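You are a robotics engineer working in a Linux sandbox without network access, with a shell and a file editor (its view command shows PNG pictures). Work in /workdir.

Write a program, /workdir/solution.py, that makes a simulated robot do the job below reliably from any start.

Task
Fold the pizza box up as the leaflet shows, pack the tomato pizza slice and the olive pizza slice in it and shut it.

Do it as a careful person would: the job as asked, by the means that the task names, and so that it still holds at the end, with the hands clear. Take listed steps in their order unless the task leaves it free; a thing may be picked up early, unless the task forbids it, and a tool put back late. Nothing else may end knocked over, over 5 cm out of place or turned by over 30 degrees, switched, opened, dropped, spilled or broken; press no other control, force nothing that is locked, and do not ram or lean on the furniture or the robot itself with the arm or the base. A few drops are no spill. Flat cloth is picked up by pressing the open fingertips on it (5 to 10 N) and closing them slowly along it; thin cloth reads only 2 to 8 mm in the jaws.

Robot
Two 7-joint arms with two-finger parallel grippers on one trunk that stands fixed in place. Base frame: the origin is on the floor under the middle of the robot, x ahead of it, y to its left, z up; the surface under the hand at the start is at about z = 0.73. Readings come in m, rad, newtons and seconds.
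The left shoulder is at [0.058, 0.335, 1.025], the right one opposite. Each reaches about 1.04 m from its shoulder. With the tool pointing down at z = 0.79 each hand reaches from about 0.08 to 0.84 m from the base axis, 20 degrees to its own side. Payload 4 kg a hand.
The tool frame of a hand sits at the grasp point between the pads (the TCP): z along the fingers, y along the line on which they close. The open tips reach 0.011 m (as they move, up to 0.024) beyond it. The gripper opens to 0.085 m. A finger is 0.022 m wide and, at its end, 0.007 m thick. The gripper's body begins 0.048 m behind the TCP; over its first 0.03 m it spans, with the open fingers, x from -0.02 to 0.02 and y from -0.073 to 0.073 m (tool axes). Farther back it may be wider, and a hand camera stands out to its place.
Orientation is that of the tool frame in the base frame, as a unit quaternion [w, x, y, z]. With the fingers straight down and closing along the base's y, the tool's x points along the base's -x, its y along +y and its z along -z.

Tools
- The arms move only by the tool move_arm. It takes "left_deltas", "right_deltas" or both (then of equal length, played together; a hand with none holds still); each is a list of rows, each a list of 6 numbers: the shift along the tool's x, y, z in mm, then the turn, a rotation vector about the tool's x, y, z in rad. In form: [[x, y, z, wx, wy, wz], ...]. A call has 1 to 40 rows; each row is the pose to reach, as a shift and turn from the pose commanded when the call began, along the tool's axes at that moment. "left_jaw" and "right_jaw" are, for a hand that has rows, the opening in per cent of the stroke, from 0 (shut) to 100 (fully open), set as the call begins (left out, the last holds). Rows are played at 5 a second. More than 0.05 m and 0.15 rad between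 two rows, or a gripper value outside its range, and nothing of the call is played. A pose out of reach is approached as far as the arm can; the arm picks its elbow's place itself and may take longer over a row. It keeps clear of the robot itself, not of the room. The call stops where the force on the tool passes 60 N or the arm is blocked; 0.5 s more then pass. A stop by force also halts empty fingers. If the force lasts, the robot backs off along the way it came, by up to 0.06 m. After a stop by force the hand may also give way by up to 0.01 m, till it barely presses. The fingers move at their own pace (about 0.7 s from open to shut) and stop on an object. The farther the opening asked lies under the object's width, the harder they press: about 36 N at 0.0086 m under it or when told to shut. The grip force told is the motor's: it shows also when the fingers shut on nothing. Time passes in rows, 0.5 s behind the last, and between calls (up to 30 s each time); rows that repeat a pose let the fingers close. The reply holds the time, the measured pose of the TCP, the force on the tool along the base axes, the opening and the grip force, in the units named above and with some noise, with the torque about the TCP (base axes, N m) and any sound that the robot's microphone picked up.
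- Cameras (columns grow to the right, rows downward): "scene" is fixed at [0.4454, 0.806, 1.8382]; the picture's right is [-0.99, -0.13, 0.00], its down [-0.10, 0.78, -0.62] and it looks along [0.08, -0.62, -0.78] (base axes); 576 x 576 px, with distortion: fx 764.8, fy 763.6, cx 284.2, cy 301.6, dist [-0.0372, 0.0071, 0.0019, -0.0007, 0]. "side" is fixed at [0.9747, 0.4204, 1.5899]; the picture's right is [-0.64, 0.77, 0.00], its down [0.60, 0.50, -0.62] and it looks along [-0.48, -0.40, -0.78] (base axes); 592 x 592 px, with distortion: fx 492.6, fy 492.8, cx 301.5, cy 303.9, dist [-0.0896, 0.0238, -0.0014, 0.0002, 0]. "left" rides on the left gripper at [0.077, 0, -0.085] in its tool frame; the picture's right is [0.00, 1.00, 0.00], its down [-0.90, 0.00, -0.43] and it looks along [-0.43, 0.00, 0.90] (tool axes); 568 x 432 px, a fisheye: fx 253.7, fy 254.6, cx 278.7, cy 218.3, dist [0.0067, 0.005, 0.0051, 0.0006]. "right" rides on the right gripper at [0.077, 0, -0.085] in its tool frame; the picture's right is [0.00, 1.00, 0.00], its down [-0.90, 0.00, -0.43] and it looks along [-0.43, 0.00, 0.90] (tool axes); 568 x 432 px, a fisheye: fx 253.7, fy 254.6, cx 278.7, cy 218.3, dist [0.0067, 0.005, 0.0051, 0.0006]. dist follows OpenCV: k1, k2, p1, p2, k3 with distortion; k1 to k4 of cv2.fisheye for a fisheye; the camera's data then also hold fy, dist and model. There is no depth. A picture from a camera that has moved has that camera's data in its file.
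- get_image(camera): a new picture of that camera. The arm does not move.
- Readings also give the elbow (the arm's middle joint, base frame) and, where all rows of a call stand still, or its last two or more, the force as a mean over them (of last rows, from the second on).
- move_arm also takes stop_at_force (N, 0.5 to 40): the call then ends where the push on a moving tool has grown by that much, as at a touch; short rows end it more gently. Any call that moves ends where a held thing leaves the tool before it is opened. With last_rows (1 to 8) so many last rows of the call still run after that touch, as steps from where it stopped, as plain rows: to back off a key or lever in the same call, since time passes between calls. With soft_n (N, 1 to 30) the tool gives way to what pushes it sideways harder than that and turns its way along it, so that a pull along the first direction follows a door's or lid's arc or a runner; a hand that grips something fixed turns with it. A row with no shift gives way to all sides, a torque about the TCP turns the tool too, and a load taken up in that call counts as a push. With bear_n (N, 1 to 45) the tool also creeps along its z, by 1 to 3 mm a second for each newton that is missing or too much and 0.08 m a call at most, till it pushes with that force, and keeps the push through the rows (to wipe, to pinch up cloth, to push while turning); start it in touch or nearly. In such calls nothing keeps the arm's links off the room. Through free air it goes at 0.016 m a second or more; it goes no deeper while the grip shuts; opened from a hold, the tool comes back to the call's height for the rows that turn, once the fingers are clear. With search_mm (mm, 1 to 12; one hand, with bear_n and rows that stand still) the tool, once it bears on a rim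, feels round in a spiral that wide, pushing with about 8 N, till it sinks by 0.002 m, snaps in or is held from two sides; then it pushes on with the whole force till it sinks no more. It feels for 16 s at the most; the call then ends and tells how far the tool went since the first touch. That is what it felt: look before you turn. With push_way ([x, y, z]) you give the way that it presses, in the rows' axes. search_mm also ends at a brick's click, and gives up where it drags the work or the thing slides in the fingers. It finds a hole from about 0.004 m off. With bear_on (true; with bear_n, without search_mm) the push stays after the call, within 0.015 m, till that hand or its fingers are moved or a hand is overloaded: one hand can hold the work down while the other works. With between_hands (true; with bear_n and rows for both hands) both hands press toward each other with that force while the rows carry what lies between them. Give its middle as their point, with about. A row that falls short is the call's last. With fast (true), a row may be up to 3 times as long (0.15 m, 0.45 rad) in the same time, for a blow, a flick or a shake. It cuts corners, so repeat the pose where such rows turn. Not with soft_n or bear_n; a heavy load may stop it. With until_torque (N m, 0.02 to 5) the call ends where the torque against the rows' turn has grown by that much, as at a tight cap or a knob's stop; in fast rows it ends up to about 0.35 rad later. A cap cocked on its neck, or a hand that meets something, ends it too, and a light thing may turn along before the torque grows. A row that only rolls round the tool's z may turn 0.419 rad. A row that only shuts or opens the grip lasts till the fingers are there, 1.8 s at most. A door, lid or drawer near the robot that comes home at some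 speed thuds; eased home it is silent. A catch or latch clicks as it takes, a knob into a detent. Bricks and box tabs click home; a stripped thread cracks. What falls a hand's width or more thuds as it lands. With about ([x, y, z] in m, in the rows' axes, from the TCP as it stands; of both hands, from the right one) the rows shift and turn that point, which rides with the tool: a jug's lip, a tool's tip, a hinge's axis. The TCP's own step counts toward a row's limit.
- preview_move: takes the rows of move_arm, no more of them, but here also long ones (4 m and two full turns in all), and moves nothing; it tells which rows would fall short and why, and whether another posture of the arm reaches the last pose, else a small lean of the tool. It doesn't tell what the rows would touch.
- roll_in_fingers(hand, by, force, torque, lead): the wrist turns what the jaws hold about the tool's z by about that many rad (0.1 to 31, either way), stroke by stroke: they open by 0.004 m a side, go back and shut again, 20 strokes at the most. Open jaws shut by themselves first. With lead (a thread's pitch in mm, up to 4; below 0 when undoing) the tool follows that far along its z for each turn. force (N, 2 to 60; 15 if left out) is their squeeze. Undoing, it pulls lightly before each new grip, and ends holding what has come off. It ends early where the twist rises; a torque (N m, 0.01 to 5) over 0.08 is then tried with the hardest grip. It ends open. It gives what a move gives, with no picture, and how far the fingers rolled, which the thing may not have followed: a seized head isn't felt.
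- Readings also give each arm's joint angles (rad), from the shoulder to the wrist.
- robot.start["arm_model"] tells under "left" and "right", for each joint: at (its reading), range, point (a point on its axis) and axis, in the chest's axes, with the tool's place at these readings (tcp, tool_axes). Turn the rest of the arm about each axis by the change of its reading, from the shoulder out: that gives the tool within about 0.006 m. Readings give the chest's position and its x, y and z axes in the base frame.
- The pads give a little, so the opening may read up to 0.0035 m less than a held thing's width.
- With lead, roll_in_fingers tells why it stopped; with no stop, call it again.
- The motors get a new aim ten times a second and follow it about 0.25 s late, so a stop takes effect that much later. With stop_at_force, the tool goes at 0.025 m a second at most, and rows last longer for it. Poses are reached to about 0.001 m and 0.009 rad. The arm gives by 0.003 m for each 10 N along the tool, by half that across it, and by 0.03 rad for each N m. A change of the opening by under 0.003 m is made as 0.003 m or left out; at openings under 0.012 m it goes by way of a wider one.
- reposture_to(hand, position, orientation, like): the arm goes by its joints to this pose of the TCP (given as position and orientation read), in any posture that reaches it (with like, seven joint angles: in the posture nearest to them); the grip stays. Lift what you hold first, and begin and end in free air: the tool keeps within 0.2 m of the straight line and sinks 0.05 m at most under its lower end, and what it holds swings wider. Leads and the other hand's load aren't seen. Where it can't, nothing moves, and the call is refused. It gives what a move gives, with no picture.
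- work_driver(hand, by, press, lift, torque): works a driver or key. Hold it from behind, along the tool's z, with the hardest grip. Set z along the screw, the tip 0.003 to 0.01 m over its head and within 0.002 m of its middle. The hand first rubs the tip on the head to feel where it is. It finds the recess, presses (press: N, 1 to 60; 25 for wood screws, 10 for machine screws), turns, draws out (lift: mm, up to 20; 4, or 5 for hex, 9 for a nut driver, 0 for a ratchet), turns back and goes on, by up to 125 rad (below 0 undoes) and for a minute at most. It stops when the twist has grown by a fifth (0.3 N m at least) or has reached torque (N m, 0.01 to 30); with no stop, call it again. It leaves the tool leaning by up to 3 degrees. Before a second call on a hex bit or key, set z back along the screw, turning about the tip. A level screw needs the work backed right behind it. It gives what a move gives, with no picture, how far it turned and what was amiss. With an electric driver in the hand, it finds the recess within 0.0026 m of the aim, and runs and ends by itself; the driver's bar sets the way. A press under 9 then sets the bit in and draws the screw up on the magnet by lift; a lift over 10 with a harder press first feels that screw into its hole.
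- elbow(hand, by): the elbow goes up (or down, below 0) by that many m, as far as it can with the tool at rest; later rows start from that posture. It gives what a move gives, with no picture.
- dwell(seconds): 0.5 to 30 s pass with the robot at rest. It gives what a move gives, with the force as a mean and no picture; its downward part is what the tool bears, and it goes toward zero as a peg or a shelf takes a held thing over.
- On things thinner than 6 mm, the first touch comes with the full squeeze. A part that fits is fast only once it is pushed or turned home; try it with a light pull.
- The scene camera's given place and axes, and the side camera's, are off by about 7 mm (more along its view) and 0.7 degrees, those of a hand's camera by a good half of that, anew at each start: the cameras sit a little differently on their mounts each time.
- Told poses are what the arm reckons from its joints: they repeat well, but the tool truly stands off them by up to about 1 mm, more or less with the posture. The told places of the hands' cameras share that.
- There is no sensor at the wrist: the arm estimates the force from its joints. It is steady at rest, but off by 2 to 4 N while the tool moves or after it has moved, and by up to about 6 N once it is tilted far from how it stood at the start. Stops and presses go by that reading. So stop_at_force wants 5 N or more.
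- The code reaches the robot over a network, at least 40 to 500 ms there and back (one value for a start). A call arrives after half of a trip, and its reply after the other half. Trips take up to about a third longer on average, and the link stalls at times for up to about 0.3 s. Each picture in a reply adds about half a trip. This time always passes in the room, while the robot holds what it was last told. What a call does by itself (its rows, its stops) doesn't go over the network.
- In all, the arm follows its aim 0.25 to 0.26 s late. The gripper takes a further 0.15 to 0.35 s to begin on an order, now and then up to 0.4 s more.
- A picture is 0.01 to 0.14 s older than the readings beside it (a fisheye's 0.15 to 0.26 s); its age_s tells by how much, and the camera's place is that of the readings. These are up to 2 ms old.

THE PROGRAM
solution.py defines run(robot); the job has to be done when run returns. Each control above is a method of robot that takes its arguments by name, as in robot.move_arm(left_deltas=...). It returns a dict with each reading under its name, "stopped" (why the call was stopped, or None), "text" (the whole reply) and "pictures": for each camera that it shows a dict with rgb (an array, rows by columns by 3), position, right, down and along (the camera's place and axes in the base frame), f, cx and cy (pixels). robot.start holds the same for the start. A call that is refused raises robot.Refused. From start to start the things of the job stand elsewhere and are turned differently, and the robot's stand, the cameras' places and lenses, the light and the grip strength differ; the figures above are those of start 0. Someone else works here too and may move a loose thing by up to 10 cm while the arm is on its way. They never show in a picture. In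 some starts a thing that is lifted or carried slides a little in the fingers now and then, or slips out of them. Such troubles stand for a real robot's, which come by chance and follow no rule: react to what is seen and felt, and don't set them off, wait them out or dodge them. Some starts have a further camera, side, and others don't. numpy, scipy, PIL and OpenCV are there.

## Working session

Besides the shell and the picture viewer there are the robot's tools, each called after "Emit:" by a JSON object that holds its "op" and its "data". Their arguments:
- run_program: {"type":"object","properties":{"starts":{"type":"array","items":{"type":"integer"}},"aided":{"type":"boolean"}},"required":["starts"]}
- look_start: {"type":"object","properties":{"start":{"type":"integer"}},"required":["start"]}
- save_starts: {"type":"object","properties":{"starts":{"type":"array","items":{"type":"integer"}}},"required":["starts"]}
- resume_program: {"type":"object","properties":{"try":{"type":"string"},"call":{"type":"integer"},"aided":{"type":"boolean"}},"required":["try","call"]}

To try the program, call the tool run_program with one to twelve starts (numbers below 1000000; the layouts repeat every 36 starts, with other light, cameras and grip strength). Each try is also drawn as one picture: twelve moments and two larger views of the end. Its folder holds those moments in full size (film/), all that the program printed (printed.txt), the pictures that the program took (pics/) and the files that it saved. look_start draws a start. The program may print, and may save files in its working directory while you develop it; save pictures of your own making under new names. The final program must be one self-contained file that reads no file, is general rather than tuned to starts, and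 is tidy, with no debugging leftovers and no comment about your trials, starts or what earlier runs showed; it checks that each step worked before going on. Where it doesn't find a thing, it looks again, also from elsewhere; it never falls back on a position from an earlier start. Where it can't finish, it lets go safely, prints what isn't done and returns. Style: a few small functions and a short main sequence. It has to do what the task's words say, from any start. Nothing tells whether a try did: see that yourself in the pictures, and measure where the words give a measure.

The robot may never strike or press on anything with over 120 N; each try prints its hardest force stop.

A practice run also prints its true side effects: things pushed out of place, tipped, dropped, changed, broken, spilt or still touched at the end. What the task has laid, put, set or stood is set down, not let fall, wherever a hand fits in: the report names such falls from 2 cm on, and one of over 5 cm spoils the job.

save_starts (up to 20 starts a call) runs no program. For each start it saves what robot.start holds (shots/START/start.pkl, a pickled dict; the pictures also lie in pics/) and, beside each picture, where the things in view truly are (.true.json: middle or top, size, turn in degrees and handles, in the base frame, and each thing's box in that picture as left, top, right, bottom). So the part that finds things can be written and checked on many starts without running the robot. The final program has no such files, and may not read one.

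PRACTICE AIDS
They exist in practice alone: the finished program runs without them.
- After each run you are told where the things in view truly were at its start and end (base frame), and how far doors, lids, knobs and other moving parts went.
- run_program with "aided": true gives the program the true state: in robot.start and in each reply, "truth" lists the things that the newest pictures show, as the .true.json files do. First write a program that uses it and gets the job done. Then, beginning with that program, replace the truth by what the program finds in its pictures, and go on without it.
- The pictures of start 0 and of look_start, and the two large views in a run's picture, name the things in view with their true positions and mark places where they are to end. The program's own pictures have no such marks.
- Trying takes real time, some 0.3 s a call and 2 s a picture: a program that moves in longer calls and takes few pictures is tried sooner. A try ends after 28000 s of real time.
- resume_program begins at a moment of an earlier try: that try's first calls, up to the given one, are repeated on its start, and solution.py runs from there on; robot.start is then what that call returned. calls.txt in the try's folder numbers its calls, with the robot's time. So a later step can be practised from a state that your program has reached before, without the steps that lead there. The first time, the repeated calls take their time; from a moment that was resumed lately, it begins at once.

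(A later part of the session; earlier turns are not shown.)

```bash
cd /workdir && cat p/f_steps.py
```

```text
# ---------------------------------------------------------------- moving the box

def near(place, goal):
    return np.all(abs(np.r_[place[:2] - goal[:2], wrap(place[2] - goal[2])]) < (9, 14, 4))


def drag(job, goal):
    """Slide the flat blank under two fingers so that its middle nears `goal`; the fingers slip, so go farther."""
    middle = apply(job.box, 85 * Y)
    way = 1.2 * np.r_[goal[:2] - middle[:2], wrap(goal[2] - job.place[2])]
    way /= max(1, np.linalg.norm(way[:2]) / 170, abs(way[2]) / 45)
    apart = min(205, 100 / max(abs(sin(job.place[2])), 0.1))

    def fingers(share, z):
        moved = shift(middle + share * np.r_[way[:2], 0]) @ turn(share * way[2] * Z)
        return {hand: finger(apply(moved, (0, side * apart, z)), 0, 12 * side) for hand, side in zip(HANDS, (1, -1))}
    job.arms.travel(fingers(0, 60), gap=0)
    job.arms.move(fingers(0, 10), 120)
    job.arms.move(fingers(0, -5), 40, pushing=True)
    stroke = [fingers(share, -5) for share in np.linspace(0.2, 1, 5)]
    job.arms.move({hand: [poses[hand] for poses in stroke] for hand in HANDS}, 50, pushing=True)


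def board_on_blank(job):
    """The pose of the board, x along the gap between its slices, if it lies on the blank."""
    if len(job.slices) == 2:
        first, second = (piece.place for piece in job.slices)
        across = second - first
        board = on_table(*(first + second)[:2] / 2, wrap(np.degrees(np.arctan2(-across[0], across[1])), 215, 180))
        places = grid(board[:2, 3], 150, 3)
        under = paint([apply(board, np.sign(SLICE) * 88)[:, :2]], places)
        card = paint([corners[:, :2] for corners in folded(job.box, {})], places)
        if 75 < np.linalg.norm(across[:2]) < 100 and (under * card).any():
            return board


def pull_from_under(job, board):
    """Hold the board down between its slices, at the end farther from the blank, and draw the blank away."""
    middle = apply(job.box, 85 * Y)
    end = 50 * np.sign((board[:3, 3] - middle) @ board[:3, 0])

    def fingers(on_board, on_card, away=0):
        return {"left": board @ finger((end, 0, on_board), 0), "right": finger(middle + (0, -away, on_card), 0, -12)}
    job.arms.travel(fingers(80, 60), gap=0)
    job.arms.move(fingers(30, 12), 100)
    job.arms.move(fingers(10, -7), 30, pushing=True)
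    job.arms.move(fingers(10, -7, 120), 40, pushing=True)


def lay_out(job):
    """Bring the blank square in front of the robot, clear of the table's edge and of the board."""
    goal = np.array([max(job.edge + 175, 355), min(job.board - 260, -50), 180])
    for _ in range(14):
        if near(job.place, goal):
            return
        if (board := board_on_blank(job)) is not None:
            pull_from_under(job, board)
        elif abs(wrap(job.place[2] - 180)) < 50:
            drag(job, goal - (0, 85, 0))
        else:
            room = np.array([job.edge + 205, goal[1] - 200, 180])
            there = np.linalg.norm(apply(job.box, 85 * Y)[:2] - room[:2]) < 60
            drag(job, room if there else np.r_[room[:2], job.place[2]])
        job.look()
    raise Trouble("the blank does not slide into place")


def carry(job, margin):
    """Slide the tray by its front wall to beside the board, `margin` from the table's edge."""
    arms, goal = job.arms, np.array([max(job.edge, 195) + margin, min(job.board - 135, -10), 180])
    for _ in range(3):
        if near(job.place, goal):
            return
        arms.travel({"left": job.at((0, -92.3, 100), gap=40)}, gap=40)
        arms.move({"left": job.at((0, -92.3, 20), gap=40)}, 100)
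        arms.move({"left": job.at((0, -92.3, 20), gap=6)}, gap=0, rest=6, pushing=True)
        if 4 < arms.gap("left") < 9:
            job.place = goal
            arms.move({"left": job.at((0, -92.3, 20), gap=6)}, 80, 17, pushing=True)
        arms.grip("left", 30)
        job.look()
    raise Trouble("the tray does not slide into place")


# ---------------------------------------------------------------- folding

class Flap:
    """An upright finger that works on a flap; its inner tip goes to places (outward, up) from the hinge."""

    def __init__(self, job, hand, hinge, outward, length, camera):
        self.job, self.hand, self.hinge, self.outward = job, hand, np.array([*hinge, 0.0]), outward
        self.length, self.camera, self.push = length, camera, 9
        self.lean = job.stretch(hinge) if hand == "left" and outward[0] else 0

    def pose(self, out, up):
        return self.job.at(self.hinge + (out + 11) * self.outward + (up - 7 * sin(self.lean)) * Z, self.camera, self.lean)

    def go(self, places, speed=50):
        """Returns by how much the card holds the finger back at the last place."""
        arms, path = self.job.arms, [self.pose(*place) for place in places]
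        arms.move({self.hand: path}, speed, pushing=True)
        return (arms.felt(self.hand) - path[-1])[:3, 3] @ self.job.box[:3, :3] @ self.outward

    def seat(self, up):
        """Set the finger on the table and aim it `push` mm into the flap's edge, wherever that is felt."""
        self.go([(self.length + 7, up), (self.length + 7, 6)], 100)
        places = [(self.length + 7, -3)]
        for _ in range(3):
            off = self.go(places + [(self.length - self.push, -3)], 40) - self.push
            if not 1.3 < abs(off) < 6.5:
                return
            self.hinge, places = self.hinge + off * self.outward, []

    def rise(self, *angles):
        return self.go([(self.length * cos(a) - self.push, 0.95 * self.length * sin(a) - 0.5) for a in angles])

    def loosen(self):
        """Take the flat flap's edge up by friction, and seat the finger at it anew."""
        for self.push in (9, 9, 10.5, 12):
            self.seat(25)
            if self.rise(1, 2, 3.5, 5, 7.5, 10, 13, 16, 19, 22) > 3:
                return self.seat(20)
        raise Trouble("the edge does not come up")

    def fold(self, angle, top):
        """Take the flap from its present angle over to `top`, since it springs back by some 60 degrees."""
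        if angle < 20:
            self.loosen()
            if self.rise(2, 4, 7, 11, 15, 19, 23) < 3:
                raise Trouble("the edge has slipped")
        else:
            self.go([(self.length + 7, 60), (self.length + 7, 4)], 100)
            self.rise(11, 17, 23)
        self.rise(28, 34, 40)
        radius = 0.8 * self.length
        arc = [(radius * cos(a) + sin(a), 0.75 + radius * sin(a) - cos(a)) for a in np.linspace(110, top, 4)]
        self.go([(1, 0.61 * self.length), *arc])
        self.job.arms.wait(10)
        self.go([*arc[-2::-1], (20, radius), (24, 75)], 60)


def fold_side(job, side):
    worker, holder, s = ("left", "right", 1) if side == "near" else ("right", "left", -1)
    flap = Flap(job, worker, (91 * s, -40), s * X, 51.5, 90 + 90 * s)
    job.hold(holder, (-25 * s, -40 + 30 * s), 45 * s, worker, flap.pose(58, 110), flap.camera)
    flap.fold(job.angles[f"{side} side"], 154)
    job.angles.update({f"{side} back ear": -12, f"{side} front ear": -12})


def fold_ear(job, side, end):
    """Sweep an ear round to the inside. The finger must not lean over it, or its lower corner digs into the creases."""
    s, t = 1 if side == "near" else -1, 1 if end == "back" else -1
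    path = np.array([(128, 134), (75, 134), (48, 120), (42, 90), (48, 66), (63.5, 56.5), (40, 58), (14, 58)]) * (s, t)
    lean = min(job.stretch(spot) for spot in path)
    if t < 0:
        worker, holding = "left", ("right", (0, 50), 30)
    elif s > 0 and not lean:
        worker, holding = "left", ("right", (-30, 195), 30)
    else:
        worker, holding, lean = "right", ("left", (0, -55), -35), 40 * (s > 0)
    poses = [job.at((*spot, 16), lean=lean) for spot in path]
    job.hold(*holding, worker, shift(85 * Z) @ poses[0])
    job.arms.move({worker: poses[0]}, 80)
    job.arms.move({worker: poses[1:6]}, 50, pushing=True)
    job.arms.wait(8)
    job.arms.move({worker: poses[6:]}, 50, pushing=True)


def straighten_sides(job):
    """Sweeping the ears has pushed the sides outward; push them upright again."""
    for s in (1, -1):
        places = ((125, 100), (125, 30), (101, 30), (125, 30), (125, 100))
        poses = [job.at((s * x, -50, z), lean=job.stretch((s * 125, -50))) for x, z in places]
        job.arms.move({"left": poses[:2]})
        job.arms.move({"left": poses[2:3] * 3}, 40, pushing=True)
        job.arms.move({"left": poses[3:]})


def raise_front(job):
    """Lift the front's three panels by their edge, stand the wall against the ears and crease its top."""
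    inner = Flap(job, "left", (0, -149), -Y, 53.5, 90)
    job.hold("right", (0, 50), 30, "left", job.at((125, -50, 110)))
    straighten_sides(job)
    job.arms.travel({"left": inner.pose(60, 120)})
    if job.angles["front wall"] < 20:
        inner.loosen()
    else:
        inner.go([(60, 100), (60, 4)], 100)
    front = Flap(job, "left", inner.hinge[:2] + (0, 54.4), -Y, 107.9, 90)
    front.rise(1, 2, 3.5, 5.5, 7.5, 10, 13, 16, 20, 24, 28, 33, 38, 44)
    arc = [(r * cos(a), r * sin(a)) for r, a in ((98, 54), (96, 72), (92, 88))]
    arc += [(3.6 + 43 * cos(a), 52 + 43 * sin(a)) for a in (135, 150, 165, 180)] + [(-36, 42)]
    front.go(arc)
    job.arms.wait(8)
    front.go([*arc[-2::-1], (75, 80), (80, 120)], 70)
    job.angles.update({"front wall": 50, "wall top": 58, "inner wall": 8})


def lock_front(job):
    """Roll the inner wall over the ears between open jaws, hold its foot at the slots and press the tabs home."""
    arms, clicks = job.arms, job.arms.clicks

    def jaws(out, up, lean=0, gap=32):
        """The outer finger's tip lies `out` before the front wall's hinge."""
        return job.at((-55, -94.6 - out + gap / 2 * cos(lean), up + gap / 2 * sin(lean)), lean=-lean, gap=gap)
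    job.hold("right", (0, 50), 30, "left", jaws(110, 110, 50), camera=0)
    arc = [jaws(80 * cos(a) + 28, 80 * sin(a) - 33, 50) for a in (45, 55, 65, 75, 85, 97, 107)]
    arms.move({"left": [jaws(105, 26, 50), arc[0]]}, 100, gap=32)
    arms.move({"left": arc}, 40, pushing=True)
    for p in ((3, 43, 35), (3, 43, 20), (2.5, 42, 0), (2.5, 30), (2, 18), (2, 6)):
        arms.move({"left": jaws(*p)}, 30, 15, pushing=True)
    arms.move({"left": jaws(2, 6, 0, 18)}, 10, gap=18, rest=2, pushing=True)
    arms.move({"left": jaws(0.75, 8, 0, 6)}, 10, gap=0, rest=6, pushing=True)
    arms.lift(["right"], 85)
    arms.move({"right": [job.at((60, -92, z), 0, 18) for z in (85, 58)]}, 100)
    arms.bear("right", 45)
    arms.grip("left", 8, 8)
    arms.wait(2)
    arms.lift(["right"], 75)
    arms.move({"right": job.at((60, 0, 120), 0, 18)})
    arms.grip("left", 85)
    arms.move({"left": jaws(22, 25, 0, 85)}, 100)
    if arms.clicks == clicks:
        raise Trouble("the tabs have not clicked")
    job.angles.update({"wall top": 90, "inner wall": 90})


def relock_front(job):
    """Raising the back wall strains the tray, so the front may have sprung open."""
    if job.angles["front wall"] < 80:
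        lock_front(job)


def fold_flap(job, top):
    flap = Flap(job, "right", (0, 328.2), Y, 44.5, 270)
    job.hold("left", (0, 195), -45, "right", flap.pose(52, 110))
    flap.fold(job.angles["flap"], top)


def lid_arc(angle):
    """Where the flap's hinge is when back wall and lid swing up together."""
    return BACK_HINGE * Y + 234 * (cos(angle) * Y + sin(angle) * Z)


def pinch(job, hand, pose):
    job.arms.move({hand: pose}, gap=0, rest=6, pushing=True)
    if not 0.8 < job.arms.gap(hand) < 4:
        raise Trouble("the flap is not in the jaws")


def raise_back(job):
    """Stand the back wall and lid up by the flap, then lay them back to fold the wings against the table."""
    arms = job.arms
    carry(job, 165)
    if job.angles["flap"] < 60:
        fold_flap(job, 140)
        job.look(["flap"])
    job.hold("left", (0, -5), -25, "right", job.at(lid_arc(0) + 100 * Z, gap=56))
    swing = [job.at(lid_arc(a) + 10 * Z, gap=1.5) for a in (0, 5, 10, 20, 30, 40, 50, 60, 70, 80, 88)]
    arms.move({"right": swing[0]}, 100, gap=56)
    pinch(job, "right", swing[0])
    arms.move({"right": swing + swing[-1:] * 8}, 100, pushing=True)
    held = arms.gap("right") > 0.8
    if held:
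        arms.move({"right": swing[::-1]}, 100, pushing=True)
    arms.grip("right", 85)
    job.angles.update({"back wall": 2, "lid": -1, "flap": 40})
    if not held:
        raise Trouble("the lid has slipped")


def fold_wing(job, side):
    carry(job, 165 if side == "near" else 115)
    worker, holder, spot, lean, s = ("left", "right", (-25, 280), 40, 1) if side == "near" else \
        ("right", "left", (0, 210), -45, -1)
    flap = Flap(job, worker, (87.3 * s, 225 if side == "near" else 245), s * X, 43.7, 180)
    job.hold(holder, spot, lean, worker, flap.pose(51, 110))
    flap.fold(job.angles[f"{side} wing"], 160)


# ---------------------------------------------------------------- packing and shutting

SLOTS = (51, -22)


def corners_in_box(job, piece):
    return apply(np.linalg.inv(job.box) @ on_table(*piece.place), SLICE)[:, :2]


def in_tray(job, piece):
    return np.all(abs(corners_in_box(job, piece)) < (87, 92))


def slices_seen(job, spot, half, height=190, yaw=0):
    """The slices within `half` of a spot of the table, seen from above by the left hand."""
    job.arms.lift(["left"], 100)
    job.arms.travel({"left": overhead("left", apply(on_table(*spot, yaw), -55 * X)[:2], height, yaw)}, gap=0)
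    return find_slices(job.view("left"), spot, half)


def next_slice(job, count):
    """The reddest of the `count` slices outside the tray, looked for on the board and around it."""
    x, y = job.place[:2]
    best = []
    for spot in (np.mean([piece.place[:2] for piece in job.slices], axis=0), (x + 20, y + 130),
                 (x + 190, job.board + 170), (x + 20, job.board + 220), (x + 150, y)):
        best = max(best, [piece for piece in slices_seen(job, spot, 170) if not in_tray(job, piece)], key=len)
        if len(best) >= count:
            break
    if not best:
        raise Trouble("no slice is seen outside the tray")
    return max(best, key=lambda piece: piece.redness)


def pick(job, piece):
    """Look at the slice once more from close by, feel for what it lies on and take it gently by its sides."""
    arms = job.arms

    def over(z, gap):
        return on_table(*piece.place[:2], wrap(piece.place[2], 215, 180)) @ finger((0, 0, z), 0, gap=gap)
    for _ in range(3):
        aimed = piece
        seen = slices_seen(job, aimed.place[:2], 130, 110, wrap(aimed.place[2], 215, 180))
        if not seen:
            raise Trouble("the slice is not seen")
        piece = min(seen, key=lambda other: abs(other.redness - aimed.redness))
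        if np.linalg.norm((piece.place - aimed.place)[:2]) < 15:
            break
    arms.travel({"left": over(100, 70)}, gap=70)
    arms.move({"left": over(36, 70)}, 100)
    arms.move({"left": over(-3, 70)}, 20, stop_at_force=7)
    floor = (arms.felt("left") - over(0, 70))[2, 3]
    if floor > 19:
        raise Trouble("a finger has met the slice")
    arms.move({"left": over(floor + 3, 50)}, 40)
    arms.grip("left", 48, 6)
    arms.lift(["left"], 70, 70)


def still_held(arms):
    """Whether the slice is in the jaws; a slack grip is tightened a little first."""
    if not arms.holds_slice("left"):
        arms.grip("left", 44)
    return arms.holds_slice("left")


def put(job, y):
    arms = job.arms
    if still_held(arms):
        arms.travel({"left": job.at((0, y, 68), gap=50)}, speed=120)
        if still_held(arms):
            arms.move({"left": job.at((0, y, 5), gap=50)}, 25, pushing=True, stop_at_force=8)
    arms.grip("left", 58)
    arms.lift(["left"], 80, 100)


def pack(job):
    """Put the slices in the tray until both are seen lying there; one that blocks both slots is laid anew."""
    for _ in range(7):
        packed = [piece for piece in slices_seen(job, job.place[:2], 75) if in_tray(job, piece)]
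        if len(packed) == 2:
            return
        taken = np.ravel([corners_in_box(job, piece)[:, 1] for piece in packed])
        free = [slot for slot in SLOTS if np.all(taken < slot - 34) or np.all(taken > slot + 34)]
        pick(job, next_slice(job, 2 - len(packed)) if free else packed[0])
        put(job, (free or SLOTS)[0])
    raise Trouble("a slice is not in the tray")


def astride(job, y, z, lean):
    """The right hand's open jaws behind the box: the lower tip lies at (y, z), the upper one bears on the lid."""
    return job.at((0, y - 40 * cos(lean), z + 40 * sin(lean)), lean=lean, gap=80)


def lift_lid(job):
    """Swing the lid half way up by its flap with the left hand."""
    arms = job.arms

    def on_flap(angle, slope=None):
        """The jaws on the flap, which stands at `slope` or else in line with them."""
        tilt = max(100 + 0.6 * angle, 90 - job.stretch((0, 330)))
        tip = lid_arc(angle) + 21 * (cos(slope or tilt) * Y + sin(slope or tilt) * Z)
        return job.at(tip, lean=90 - tilt, gap=1.5)
    taking = on_flap(0, job.angles["flap"])
    arms.travel({"right": job.at((0, 410, 220), lean=12)})
    arms.travel({"left": taking @ shift(-85 * Z)}, gap=52)
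    arms.move({"left": taking}, 60, pushing=True)
    pinch(job, "left", taking)
    arms.move({"left": [on_flap(a) for a in (5, 10, 20, 30, 40, 48, 55)]}, 100, pushing=True)
    if arms.gap("left") < 0.8:
        raise Trouble("the lid has slipped")


def back_lid(job):
    """Bring the right hand in behind the raised lid, which the left one lifts first if it lies flat."""
    arms, lying = job.arms, job.angles["back wall"] < 25
    if lying:
        lift_lid(job)
    arms.travel({"right": astride(job, 345, 90, 30)}, gap=80)
    arms.move({"right": [astride(job, *step) for step in ((290, 45, 48), (235, 24, 62), (209, 22, 62))]},
              120, pushing=True)
    if lying:
        arms.grip("left", 50, 3)
        arms.move({"left": arms.aim["left"] @ shift(-62 * Z)})


def shut(job):
    """Fold the lid over against a finger at the front, tuck the flap in and press the lid home."""
    arms, job.clearance = job.arms, 320
    back_lid(job)
    arms.travel({"left": job.at((0, -150, 190), lean=-55)}, gap=0)
    arms.move({"left": [job.at((0, y, 38), lean=-60) for y in (-185, -99)]}, 100, pushing=True)
    folding = ((150, 34, 62), (110, 40, 62), (95.6, 42, 58), (95.6, 42, 42), (95.6, 42, 27))
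    arms.move({"right": [astride(job, *step) for step in folding]}, 50, 20, pushing=True)
    tucking = [job.at((0, y, z), lean=-70) for y, z in ((-130, 45), (-130, 112), (-105, 92), (-93, 82), (-79, 76),
                                                       (-86.5, 63), (-125, 72))]
    arms.move({"left": tucking[:2]}, 100, pushing=True)
    arms.move({"left": tucking[2:5]}, 35, pushing=True)
    arms.move({"left": tucking[5], "right": astride(job, 95.6, 42, 17)}, 10, 7, pushing=True)
    arms.move({"left": tucking[6]}, 60, pushing=True)
    arms.move({"right": astride(job, 95.6, 42, 7.5)}, 20, 7, pushing=True)
    arms.wait(5)
    arms.move({"right": [astride(job, 99, 45, 8), astride(job, 100, 100, 8)]}, 40)
    job.angles.update({"back wall": 90, "lid": 90, "flap": 88})


# ---------------------------------------------------------------- the job

Step = namedtuple("Step", "name action wanted")
STEPS = [
    Step("laying out the blank", lay_out, {}),
    *(Step(f"the {side} side", partial(fold_side, side=side), {f"{side} side": 72}) for side in ("near", "far")),
    *(Step(f"the {side} {end} ear", partial(fold_ear, side=side, end=end), {f"{side} {end} ear": 62})
      for side, end in (("near", "front"), ("far", "front"), ("near", "back"), ("far", "back"))),
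    Step("the front wall", raise_front, {"front wall": 28}),
    Step("the inner wall", lock_front, {"front wall": 80}),
    Step("the back wall", raise_back, {"flap": 0}),
    Step("the front's lock", relock_front, {"front wall": 80}),
    *(Step(f"the {side} wing", partial(fold_wing, side=side), {f"{side} wing": 82}) for side in ("near", "far")),
    Step("the flap", partial(fold_flap, top=118), {"flap": 55}),
    Step("packing the slices", pack, {}),
    Step("shutting the lid", shut, {"lid": 84, "back wall": 75}),
]


def attempt(job, step):
    """Do a step and look whether its hinges stand as wanted; four tries."""
    for _ in range(4):
        try:
            step.action(job)
            worked = True
        except Trouble as trouble:
            print(f"{step.name}: {trouble}")
            job.arms.let_go()
            worked = False
        if step.wanted or not worked:
            job.look(step.wanted)
        if worked and all(job.angles[name] >= least for name, least in step.wanted.items()):
            return
    raise Trouble(f"{step.name} did not work")


def run(robot):
    job, left_to_do = Job(robot), list(STEPS)
    try:
        survey(job)
        for step in STEPS:
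            attempt(job, step)
            left_to_do.remove(step)
    except Trouble as trouble:
        print(f"Stopped: {trouble}. Not done: {', '.join(step.name for step in left_to_do)}.")
        with suppress(Trouble):
            job.arms.let_go()
            job.arms.lift(HANDS, 250)
```

```bash
cd /workdir && cat p/a_geo.py p/d_arm.py p/e_job.py
```

```text
"""Fold a pizza box, pack two slices in it and shut it.

Lengths are in mm, angles in degrees, poses are 4 x 4 matrices. The box frame has its origin on
the table under the middle of the base, Y toward the lid and Z up. The box is folded with its
lid to the robot's right, so that X points at the robot.
"""
import re
from collections import namedtuple
from contextlib import suppress
from functools import partial
from itertools import product

import cv2
import numpy as np
from scipy.optimize import least_squares
from scipy.spatial.transform import Rotation

TABLE, BENCH_END = 730.0, 450
HANDS = ("left", "right")
X, Y, Z = np.eye(3)


class Trouble(Exception):
    """A step cannot go on as planned."""


# ---------------------------------------------------------------- geometry

def sin(degrees):
    return np.sin(np.radians(degrees))


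def cos(degrees):
    return np.cos(np.radians(degrees))


def wrap(degrees, lowest=-180, period=360):
    return (degrees - lowest) % period + lowest


def shift(offset):
    pose = np.eye(4)
    pose[:3, 3] = offset
    return pose


def turn(degrees):
    """The pose turned by a rotation vector."""
    pose = np.eye(4)
    pose[:3, :3] = cv2.Rodrigues(np.radians(degrees, dtype=float))[0]
    return pose


def turn_of(pose):
    return np.degrees(Rotation.from_matrix(pose[:3, :3]).as_rotvec())


def apply(pose, points):
    return np.asarray(points) @ pose[:3, :3].T + pose[:3, 3]


def on_table(x, y, yaw):
    return shift((x, y, TABLE)) @ turn(yaw * Z)


def finger(tip, camera=180, lean=0, gap=0):
    """The tool's pose with its finger ends at `tip`, its camera toward the azimuth `camera`,
    the hand leaning toward +Y by `lean` and the jaws open by `gap`."""
    overhang = np.sqrt(57.15 ** 2 - (gap / 2 - 5.4) ** 2) - 32.4
    return shift(tip) @ turn(-lean * X) @ turn(camera * Z) @ turn(180 * X) @ shift(-overhang * Z)


# ---------------------------------------------------------------- the blank

Panel = namedtuple("Panel", "parent hinge outward outline")
BACK_HINGE, WALL, LID = 94.7, 52.0, 181.5


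def strip(parent, y0, half0, y1, half1):
    """A panel that lies across the blank's middle line, hinged at y0."""
    outline = [(-half0, y0), (half0, y0), (half1, y1), (-half1, y1)]
    return Panel(parent, y0 * Y, np.sign(y1 - y0) * Y, np.array(outline, float))


def blank():
    panels = {"base": strip(None, -94.6, 91, BACK_HINGE, 91),
              "front wall": strip("base", -94.6, 90, -146.8, 90),
              "wall top": strip("front wall", -146.8, 89, -151.4, 89),
              "inner wall": strip("wall top", -151.4, 88, -201.5, 85),
              "back wall": strip("base", BACK_HINGE, 90, BACK_HINGE + WALL, 90),
              "lid": strip("back wall", BACK_HINGE + WALL, 87.3, 328.2, 87.3),
              "flap": strip("lid", 328.2, 82, 372.4, 71)}
    side = np.array([(91, -92.2), (142, -92.2), (142, 92.2), (91, 92.2)])
    ear = np.array([(92, 92.2), (140.7, 92.2), (140.7, 129), (131, 149.6), (92, 149.6)])
    wing = np.array([(87.3, 151), (103, 159), (115, 171), (124, 186), (131, 203), (131, 305.5), (87.3, 324)])
    for name, s in (("near", 1), ("far", -1)):
        panels[f"{name} side"] = Panel("base", 91 * s * X, s * X, side * (s, 1))
        panels[f"{name} wing"] = Panel("lid", 87.3 * s * X, s * X, wing * (s, 1))
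        for end, t in (("back", 1), ("front", -1)):
            panels[f"{name} {end} ear"] = Panel(f"{name} side", 92.2 * t * Y, t * Y, ear * (s, t) - (0, 1))
    return panels


PANELS = blank()


def folded(frame, angles):
    """The corners of every panel in the base frame, with the hinges at these angles."""
    poses, corners = {None: frame @ shift(0.75 * Z)}, []
    for name, panel in PANELS.items():
        poses[name] = poses[panel.parent]
        if angles.get(name):
            fold = turn(angles[name] * np.cross(panel.outward, Z))
            poses[name] = poses[name] @ shift(panel.hinge) @ fold @ shift(-panel.hinge)
        corners.append(panel.outline @ poses[name][:3, :2].T + poses[name][:3, 3])
    return corners


# ---------------------------------------------------------------- moving

LOWEST_AZIMUTH = {"left": 150, "right": -150}  # each wrist turns once round from here
SHOULDERS = {"left": np.array([58, 335, 1025]), "right": np.array([58, -335, 1025])}
REACH, HAND = 705, 330  # from the shoulder to the wrist, and on to the tips
ELBOW_UP = [0.3, 0.3, 0.0, 1.55, 0.0, 1.35, -0.3]


def lean_and_azimuth(hand, pose):
    """How a hand leans from the vertical, as a rotation vector, and where its camera points."""
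    axis = np.cross(-Z, pose[:3, 2])
    lean = axis / (np.linalg.norm(axis) + 1e-12) * np.degrees(np.arctan2(np.linalg.norm(axis), -pose[2, 2]))
    x, y = (turn(-lean) @ pose)[:2, 0]
    return np.r_[lean, wrap(np.degrees(np.arctan2(y, x)), LOWEST_AZIMUTH[hand])]


def overhead(hand, spot, height, camera=0):
    """An upright hand at this height over a spot of the table, or as near to it as the arm reaches."""
    shoulder = SHOULDERS[hand]
    way, reach = spot - shoulder[:2], np.sqrt(REACH ** 2 - (TABLE + height + HAND - shoulder[2]) ** 2)
    return finger((*shoulder[:2] + way * min(1, reach / np.linalg.norm(way)), TABLE + height), camera)


def raised(hand, pose, height):
    """The pose with the fingers about this high over the table, and drawn in if the arm is stretched."""
    arm, up = apply(pose, (24 - HAND) * Z) - SHOULDERS[hand], max(TABLE + height + 24 - pose[2, 3], 0)
    level = np.sqrt(max(np.linalg.norm(arm) - 3, REACH) ** 2 - (arm[2] + up) ** 2)
    return shift((*min(level / np.linalg.norm(arm[:2]) - 1, 0) * arm[:2], up)) @ pose


class Arms:
    """Leads the hands along paths of poses in the base frame."""

    def __init__(self, robot):
        self.robot, self.reading, self.clicks = robot, robot.start, 0
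        self.aim = {hand: self.felt(hand) for hand in HANDS}

    def call(self, control, **arguments):
        try:
            self.reading = getattr(self.robot, control)(**arguments)
        except self.robot.Refused as refusal:
            raise Trouble(refusal) from refusal
        self.clicks += sum(line.count("click") for line in self.reading["text"].split("\n") if "heard" in line)

    def felt(self, hand):
        pose = shift(1000 * np.array(self.reading[f"{hand}_position"]))
        pose[:3, :3] = Rotation.from_quat(np.roll(self.reading[f"{hand}_orientation"], -1)).as_matrix()
        return pose

    def gap(self, hand):
        return 1000 * self.reading[f"{hand}_gripper_width"]

    def rows(self, paths, speed, spin):
        rows, last = [], self.aim
        for poses in zip(*(np.reshape(path, (-1, 4, 4)) for path in paths.values())):
            steps = {hand: np.linalg.inv(last[hand]) @ pose for hand, pose in zip(paths, poses)}
            seconds = max(max(np.linalg.norm(step[:3, 3]) / speed, np.linalg.norm(turn_of(step)) / spin)
                          for step in steps.values())
            count = max(1, int(np.ceil(5 * seconds)))
            rows += [{hand: last[hand] @ shift(step[:3, 3] * k / count) @ turn(turn_of(step) * k / count)
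                      for hand, step in steps.items()} for k in range(1, count + 1)]
            last = rows[-1]
        return rows

    def play(self, rows, gap, options):
        for hand in rows[0]:
            steps = [np.linalg.inv(self.aim[hand]) @ row[hand] for row in rows]
            options[f"{hand}_deltas"] = [[*step[:3, 3], *np.radians(turn_of(step))] for step in steps]
            if gap is not None:
                options[f"{hand}_jaw"] = gap / 0.85
        self.call("move_arm", **options)
        return self.reading["stopped"]

    def move(self, paths, speed=200, spin=38, gap=None, rest=0, pushing=False, **options):
        """Follow a pose or a list of poses with each hand named in `paths`; False if stopped at a touch.

        A hand that is `pushing` may lag behind its aim. One that is free and ends off its aim
        shows that the robot's own aim has shifted, as it does in bearing down."""
        rows = self.rows(paths, speed, spin)
        rows += rows[-1:] * rest
        while rows:
            batch, rows = rows[:40], rows[40:]
            stopped = self.play(batch, gap, dict(options))
            for hand, pose in batch[-1].items():
                miss = self.felt(hand)[:3, 3] - pose[:3, 3]
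                short = f"{hand} hand out of reach" in self.reading["text"] and np.linalg.norm(miss) > 4
                self.aim[hand] = self.felt(hand) if stopped or short else \
                    shift(miss * (abs(miss) > 2) * (not pushing)) @ pose
                stopped = stopped or short and f"the {hand} hand cannot reach"
            if stopped and "left the tool" in stopped:
                row = re.search(r"row (\d+)", stopped)
                rest_of_path = batch[int(row[1]) - 1 if row else -1:] + rows
                rows = self.rows({hand: [row[hand] for row in rest_of_path] for hand in paths}, 200, 40)
            elif stopped and "stop_at_force" in options:
                return False
            elif stopped:
                raise Trouble(stopped)
        return True

    def travel(self, goals, **options):
        """Go through free air, turning each wrist the way that its joint allows."""
        for last_try in (False, True):
            paths = {}
            for hand, goal in goals.items():
                ends = [np.r_[pose[:3, 3], lean_and_azimuth(hand, pose)] for pose in (self.aim[hand], goal)]
                paths[hand] = [shift(v[:3]) @ turn(v[3:6]) @ turn(v[6] * Z) @ turn(180 * X)
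                               for v in np.linspace(*ends, 4)[1:]]
            try:
                return self.move(paths, **options)
            except Trouble as trouble:
                if last_try or "cannot reach" not in str(trouble):
                    raise

    def lift(self, hands, height=120, speed=200):
        self.move({hand: raised(hand, self.aim[hand], height) for hand in hands}, speed)

    def grip(self, hand, gap, rest=4):
        self.move({hand: self.aim[hand]}, gap=gap, rest=rest, pushing=True)

    def holds_slice(self, hand):
        return 40 < self.gap(hand) < 57 and self.reading[f"{hand}_grasp_force"] > 0.7

    def let_go(self):
        """Open the jaws that hold something; a slice is set down first."""
        for hand in HANDS:
            if self.holds_slice(hand):
                down = shift((TABLE + 26 - self.aim[hand][2, 3]) * Z) @ self.aim[hand]
                self.move({hand: down}, 25, pushing=True, stop_at_force=8)
            if self.gap(hand) > 0.8:
                self.grip(hand, min(self.gap(hand) + 20, 85))

    def wait(self, seconds):
        self.call("dwell", seconds=seconds)

    def bear(self, hand, newtons=30):
        """Press straight down, and keep pressing until the hand is moved."""
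        self.move({hand: self.aim[hand]}, rest=4, pushing=True,
                  bear_n=newtons, bear_on=True, push_way=list(-self.aim[hand][2, :3]))

    def reposture(self, hand, pose, like):
        quaternion = np.roll(Rotation.from_matrix(pose[:3, :3]).as_quat(), 1)
        self.call("reposture_to", hand=hand, position=list(pose[:3, 3] / 1000),
                  orientation=list(quaternion), like=list(like))
        self.aim[hand] = self.felt(hand)


# ---------------------------------------------------------------- what is known of the table

class Job:
    """The arms, the cameras and what has been seen of the box."""

    def __init__(self, robot):
        self.robot, self.arms = robot, Arms(robot)
        self.mounts, self.whites = dict.fromkeys(HANDS, np.zeros(6)), {}
        self.place, self.angles = np.array([450.0, -150, 180]), dict.fromkeys(PANELS, 0)
        self.edge, self.slices, self.clearance = None, [], 200

    @property
    def box(self):
        return on_table(*self.place)

    @property
    def board(self):
        """The y at which the board under the slices begins."""
        return min(apply(on_table(*piece.place), SLICE)[:, 1].min() for piece in self.slices) - 22

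    def at(self, tip, camera=180, lean=0, gap=0):
        """A finger's pose, given in the box frame."""
        return self.box @ finger(tip, camera, lean, gap)

    def view(self, hand):
        picture = self.robot.get_image(camera=hand)["pictures"][hand]
        if hand not in self.whites:
            self.whites[hand] = table_tint(picture)
        return View(hand, picture, self.mounts[hand], self.whites[hand])

    def locate(self, views, hinges=()):
        """The box's place, its angles and how many points of its rim are seen; a new place has to fit clearly better."""
        best = (self.place, self.angles, -20)
        found = search_box(views, self.place, self.angles, self.place[2] + np.arange(-40, 41, 4))
        for place, reaches in ((self.place, (9, 7, 6)), (found, (24, 16, 10, 6))):
            angles = search_angles(views, place, self.angles, hinges)
            place, angles, _, misses = fit_box(views, place, angles, reaches)
            if (misses < 2).sum() > 1.1 * best[2] + 12:
                best = (place, angles, (misses < 2).sum())
        return best

    def see(self, hands, hinges=()):
        """Find the box and the angles of these hinges from where the hands are."""
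        place, angles, seen = self.locate([self.view(hand) for hand in hands], hinges)
        if seen < 50 * len(hands):
            raise Trouble("the box is not seen")
        self.place = place
        self.angles.update({name: angles[name] for name in hinges})

    def look(self, hinges=()):
        """Clear the box with both hands and see it from above; if that fails, from higher up and farther apart."""
        for height, asides in ((self.clearance, (100, -200)), (340, (160, -240))):
            with suppress(Trouble):
                self.arms.lift(HANDS, height - 90)
                self.arms.travel({hand: overhead(hand, self.place[:2] + (-30, aside), height)
                                  for hand, aside in zip(HANDS, asides)}, gap=0)
                return self.see(HANDS, hinges)
        raise Trouble("the box is not seen")

    def hold(self, holder, spot, lean, worker, hover, camera=180):
        """Press the card down at `spot` with one hand and bring the other to the pose `hover`, from where it looks."""
        above, on = (self.at((*spot, z), camera, lean) for z in (80, 5 + 7 * abs(sin(lean))))
        self.arms.travel({holder: above, worker: hover}, gap=0)
        self.confirm(worker)
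        self.arms.move({holder: on}, 120)
        self.arms.bear(holder)

    def confirm(self, hand):
        """Make sure that the box still lies where it was seen."""
        place, _, seen = self.locate([self.view(hand)])
        if seen > 35 and np.any(abs(place - self.place) > (12, 10, 4)):
            raise Trouble("the box has moved")

    def stretch(self, spot):
        """The lean toward its own side that the left hand needs to reach this spot of the box."""
        x, y, _ = apply(self.box, (*spot, 0)) - SHOULDERS["left"]
        return -np.degrees(np.arcsin(np.clip((-y - np.sqrt(max(REACH ** 2 - x ** 2, 0))) / HAND, 0, 0.6)))


def survey_from(job, ahead, aside):
    """See the flat blank with the cameras turned both ways, which also tells how they sit on the hands."""
    views = []
    for camera in (180, 0):
        x, likes = (470, [job.robot.start[f"{hand}_joint angles"] for hand in HANDS]) if camera else \
            (job.place[0] - 20, [ELBOW_UP] * 2)
        for hand, y, like in zip(HANDS, (130, -250), likes):
            job.arms.reposture(hand, finger((x + ahead, y + aside, TABLE + 320), camera), like)
        views += [job.view(hand) for hand in HANDS]
        job.place = search_box(views[-2:], job.place, {}, range(0, 360, 4))
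    place, _, mounts, misses = fit_box(views, job.place, {}, mounts=True)
    if len(misses) < 300 or np.mean(misses < 1.5) < 0.85:
        raise Trouble("the views of the blank do not agree")
    job.place, job.mounts, job.edge = place, mounts, table_edge(views, place[1])
    job.slices = max((find_slices(view, (480, 100), 360) for view in views[::2]), key=len)
    if len(job.slices) < 2:
        raise Trouble("the slices are not both seen")


def survey(job):
    """Find the blank, the table's edge and the slices; if need be, from other places."""
    job.arms.move({hand: shift(40 * Z) @ job.arms.aim[hand] for hand in HANDS}, gap=0)
    for offset in ((0, 0), (40, 80), (-40, -50), (0, 140)):
        try:
            return survey_from(job, *offset)
        except Trouble as trouble:
            print(f"looking round: {trouble}")
    raise Trouble("the things on the table are not found")
```

```bash
cd /workdir && cat w/lg.sh w/sum.sh; w/lg.sh 059_start114 . 260 | sed -n '/#STEP packing/,$p'; ls runs/059_start114 runs/059_start114/film; tail -30 runs/059_start114/printed.txt | cut -c1-400
```

```text
#!/bin/bash
# lg.sh RUN [pattern]: the log without the quiet lines and without grip / joint readings
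f=$(ls -d /workdir/runs/$1*/log.txt | head -1)
sed -E "s/\['stops so far[^']*'\]//; s/'stops so far[^']*', //; s/ j7=[-0-9.]+//g; s/ w0\/[0-9.]+//g; s/\(the readings.*//; s/; the commanded pose.*//" $f | grep -E "${2:-.}" | cut -c1-${3:-200}
#!/bin/bash
# sum.sh RUN: troubles, repeated steps and the end state of each start
for d in /workdir/runs/$1_start*; do echo "== $(basename $d)"; sed -E "s/\['stops so far[^']*'\]//; s/'stops so far[^']*', //; s/ j7=[-0-9.]+//g; s/ w0\/[0-9.]+//g; s/\(the readings.*//; s/; the commanded pose.*//; s/'//g" $d/log.txt | grep -E '^[^ #-]|^#END' | grep -vE 'pack.pick.*as much as|heard: click, click\]|^\*.* see lr .*err \[ ?-?[0-5]\.[0-9]? +-?[0-3]\.|^\*.*confirm \[ ?-?[0-8]\.[0-9]? +-?[0-8]\.' | cut -c1-${2:-190}; done
#STEP packing the slices call 286 t617
 287 t620 slices_seen.lift l F[0, 1, 1]  
 288 t622 slices_seen.travel l F[0, 2, 0]  
-  slices []
 290 t623 slices_seen.lift l F[0, 2, 1]  
 291 t626 slices_seen.travel l F[0, 3, 0]  
-  slices [([608.0, 43.0, 26.0], 1.48), ([568.0, 121.0, 31.0], 1.2)]
 293 t627 slices_seen.lift l F[0, 2, 1]  
 294 t629 slices_seen.travel l F[0, 2, 2]  
-  slices [([566.0, 121.0, 31.0], 1.16), ([608.0, 44.0, 26.0], 1.46)]
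 296 t631 pick.travel l F[-1, 3, 0] w71/0.1  
 297 t632 pack.pick l F[-2, 3, 0] w71/0.0  
!298 t635 pack.pick l F[-2, 3, 3] w71/0.6  ["stopped in row 9 (left hand): the force on the tool changed by as much as was asked
 299 t635 pack.pick l F[0, 2, 1] w71/0.1  
!300 t638 pick.grip l F[3, 4, 0] w49/0.6  ['stopped in row 7 (left hand): the held thing left the tool
 301 t638 pick.grip l F[3, 4, 1] w48/0.5  
 302 t640 pick.lift l F[0, 2, 1] w48/0.6 tomato[608, 44, 808, 206, 0] 
 303 t642 still_held.grip l F[1, 0, 0] w45/1.6  
 304 t646 put.travel l F[0, 2, 0] w45/2.1 tomato[446, -221, 801, 180, 0] 
!305 t649 pack.put l F[1, 2, 2] w45/2.8 tomato[447, -221, 740, 180, 0] ['stopped in row 13 (left hand): the held thing left the tool
 306 t650 pack.put l F[-1, 4, 4] w45/2.8  
 307 t652 put.grip l F[1, 4, 2] w58/0.0  
 308 t653 put.lift l F[0, 2, 2] w58/0.0  
 309 t654 slices_seen.lift l F[0, 1, 1] w58/0.0  
 310 t655 slices_seen.travel l F[0, 3, 0]  
-  slices [([444.0, -217.0, -3.0], 1.45)]
 312 t656 slices_seen.lift l F[-1, 2, 0]  
 313 t659 slices_seen.travel l F[0, 3, 0]  
-  slices [([568.0, 122.0, 31.0], 1.2)]
 315 t660 slices_seen.lift l F[0, 3, 1]  
 316 t662 slices_seen.travel l F[0, 2, 1]  
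-  slices [([568.0, 120.0, 31.0], 1.24)]
 318 t663 pick.travel l F[0, 3, 0] w70/0.0  
 319 t665 pack.pick l F[0, 2, 0] w70/0.1  
!320 t667 pack.pick l F[0, 4, 2] w70/0.1  ["stopped in row 9 (left hand): the force on the tool changed by as much as was asked
 321 t668 pack.pick l F[0, 2, 2] w70/0.0  
 322 t671 pick.grip l F[1, 2, 4] w49/2.4  
 323 t672 pick.lift l F[0, 3, -1] w49/2.0 olive[568, 119, 809, 211, 0] 
 324 t676 put.travel l F[-1, 3, 0] w49/1.5 olive[446, -148, 804, 180, 0] 
 325 t680 pack.put l F[-1, 2, 2] w49/1.4 olive[446, -148, 740, 180, 0] 
 326 t682 put.grip l F[-1, 2, 3] w59/0.1  
 327 t683 put.lift l F[-1, 2, 0] w59/0.1  
 328 t684 slices_seen.lift l F[0, 3, 2] w59/0.1  
 329 t686 slices_seen.travel l F[0, 2, -1]  
-  slices [([446.0, -217.0, 3.0], 1.46), ([447.0, -147.0, 0.0], 1.21)]
#STEP shutting the lid call 330 t686
 331 t689 lift_lid.travel r F[-2, 0, 2]  
 332 t691 lift_lid.travel l F[-2, 3, 3] w52/0.0  
!333 t693 back_lid.lift_lid l F[-2, 4, 2] w52/0.1  ['left hand out of reach, approached as far as the arm can: row 8 (row 8: joint 4 at its end (1 is at the shoulder); short by 0.011 m and 0.0 rad)']
shutting the lid: the left hand cannot reach
 334 t695 let_go.grip l F[-2, 4, 2] w72/0.0  
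 335 t698 look.lift l F[0, 2, 2] w72/0.1 r F[-1, 1, 2]  
 336 t701 look.travel l F[0, 2, 1] r F[0, 1, 3]  
-338 see lr [ 445.5 -168.8  179.2] err [ 1.6  1.4 -0.7] 561 bwall 0/0 lid 0/0 
 339 t705 lift_lid.travel r F[-2, 1, 2]  
 340 t708 lift_lid.travel l F[-2, 4, 0] w52/0.0  
!341 t711 back_lid.lift_lid l F[-1, 4, 2] w52/0.0  ['left hand out of reach, approached as far as the arm can: row 8 (row 8: joint 4 at its end (1 is at the shoulder); short by 0.009 m and 0.0 rad)']
shutting the lid: the left hand cannot reach
 342 t713 let_go.grip l F[-1, 4, 2] w72/0.0  
 343 t715 look.lift l F[0, 3, 1] w72/0.0 r F[-2, 1, 2]  
 344 t718 look.travel l F[0, 2, 1] r F[0, 1, 2]  
-346 see lr [ 445.4 -168.6  179.5] err [ 1.4  1.7 -0.4] 598 bwall 0/0 lid 0/0 
 347 t723 lift_lid.travel r F[-1, 1, 4]  
 348 t726 lift_lid.travel l F[0, 4, 3] w52/0.1  
!349 t728 back_lid.lift_lid l F[1, 3, 2] w52/0.0  ['left hand out of reach, approached as far as the arm can: row 8 (row 8: joint 4 at its end (1 is at the shoulder); short by 0.009 m and 0.0 rad)']
shutting the lid: the left hand cannot reach
 350 t731 let_go.grip l F[1, 3, 1] w72/0.1  
 351 t733 look.lift l F[-2, 3, 1] w72/0.1 r F[1, 2, 3]  
 352 t737 look.travel l F[0, 0, 0] r F[0, 1, 2]  
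-354 see lr [ 445.3 -168.7  179.5] err [ 1.3  1.6 -0.4] 592 bwall 0/0 lid 0/0 
 355 t741 lift_lid.travel r F[0, 2, 3]  
 356 t744 lift_lid.travel l F[-1, 3, 1] w52/0.2  
!357 t747 back_lid.lift_lid l F[-1, 3, 1] w52/0.1  ['left hand out of reach, approached as far as the arm can: row 8 (row 8: joint 4 at its end (1 is at the shoulder); short by 0.009 m and 0.0 rad)']
shutting the lid: the left hand cannot reach
 358 t749 let_go.grip l F[-1, 3, 1] w72/0.1  
 359 t752 look.lift l F[-1, 4, 1] w72/0.1 r F[1, 2, 2]  
 360 t755 look.travel l F[1, 2, 1] r F[0, 2, 3]  
*362 see lr [ 446.5 -168.4  179. ] err [ 2.6  1.8 -0.9] 675 bwall 0/0 lid 0/0 
Stopped: shutting the lid did not work. Not done: shutting the lid.
 363 t758 lift l F[0, 2, 0] r F[0, 2, 4]  
#END call 363 t758 {'fwall': 90, 'wtop': 95, 'iwall': 84, 'bwall': 0, 'lid': 0, 'flap': 68, 'nside': 90, 'nwing': 93, 'nbear': 94, 'nfear': 90, 'fside': 90, 'fwing': 94, 'fbear': 93, 'ffear': 90}
runs/059_start114:
calls.txt
film
film.png
log.txt
pics
printed.txt
sees.pkl
solution.py
state_106.pkl
state_118.pkl
state_143.pkl
state_170.pkl
state_211.pkl
state_215.pkl
state_245.pkl
state_25.pkl
state_272.pkl
state_286.pkl
state_330.pkl
state_48.pkl
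state_70.pkl
state_82.pkl
state_9.pkl
state_94.pkl

runs/059_start114/film:
00_0s.png
01_29s.png
02_63s.png
03_91s.png
04_118s.png
05_185s.png
06_233s.png
07_331s.png
08_417s.png
09_524s.png
10_718s.png
11_758s.png
```

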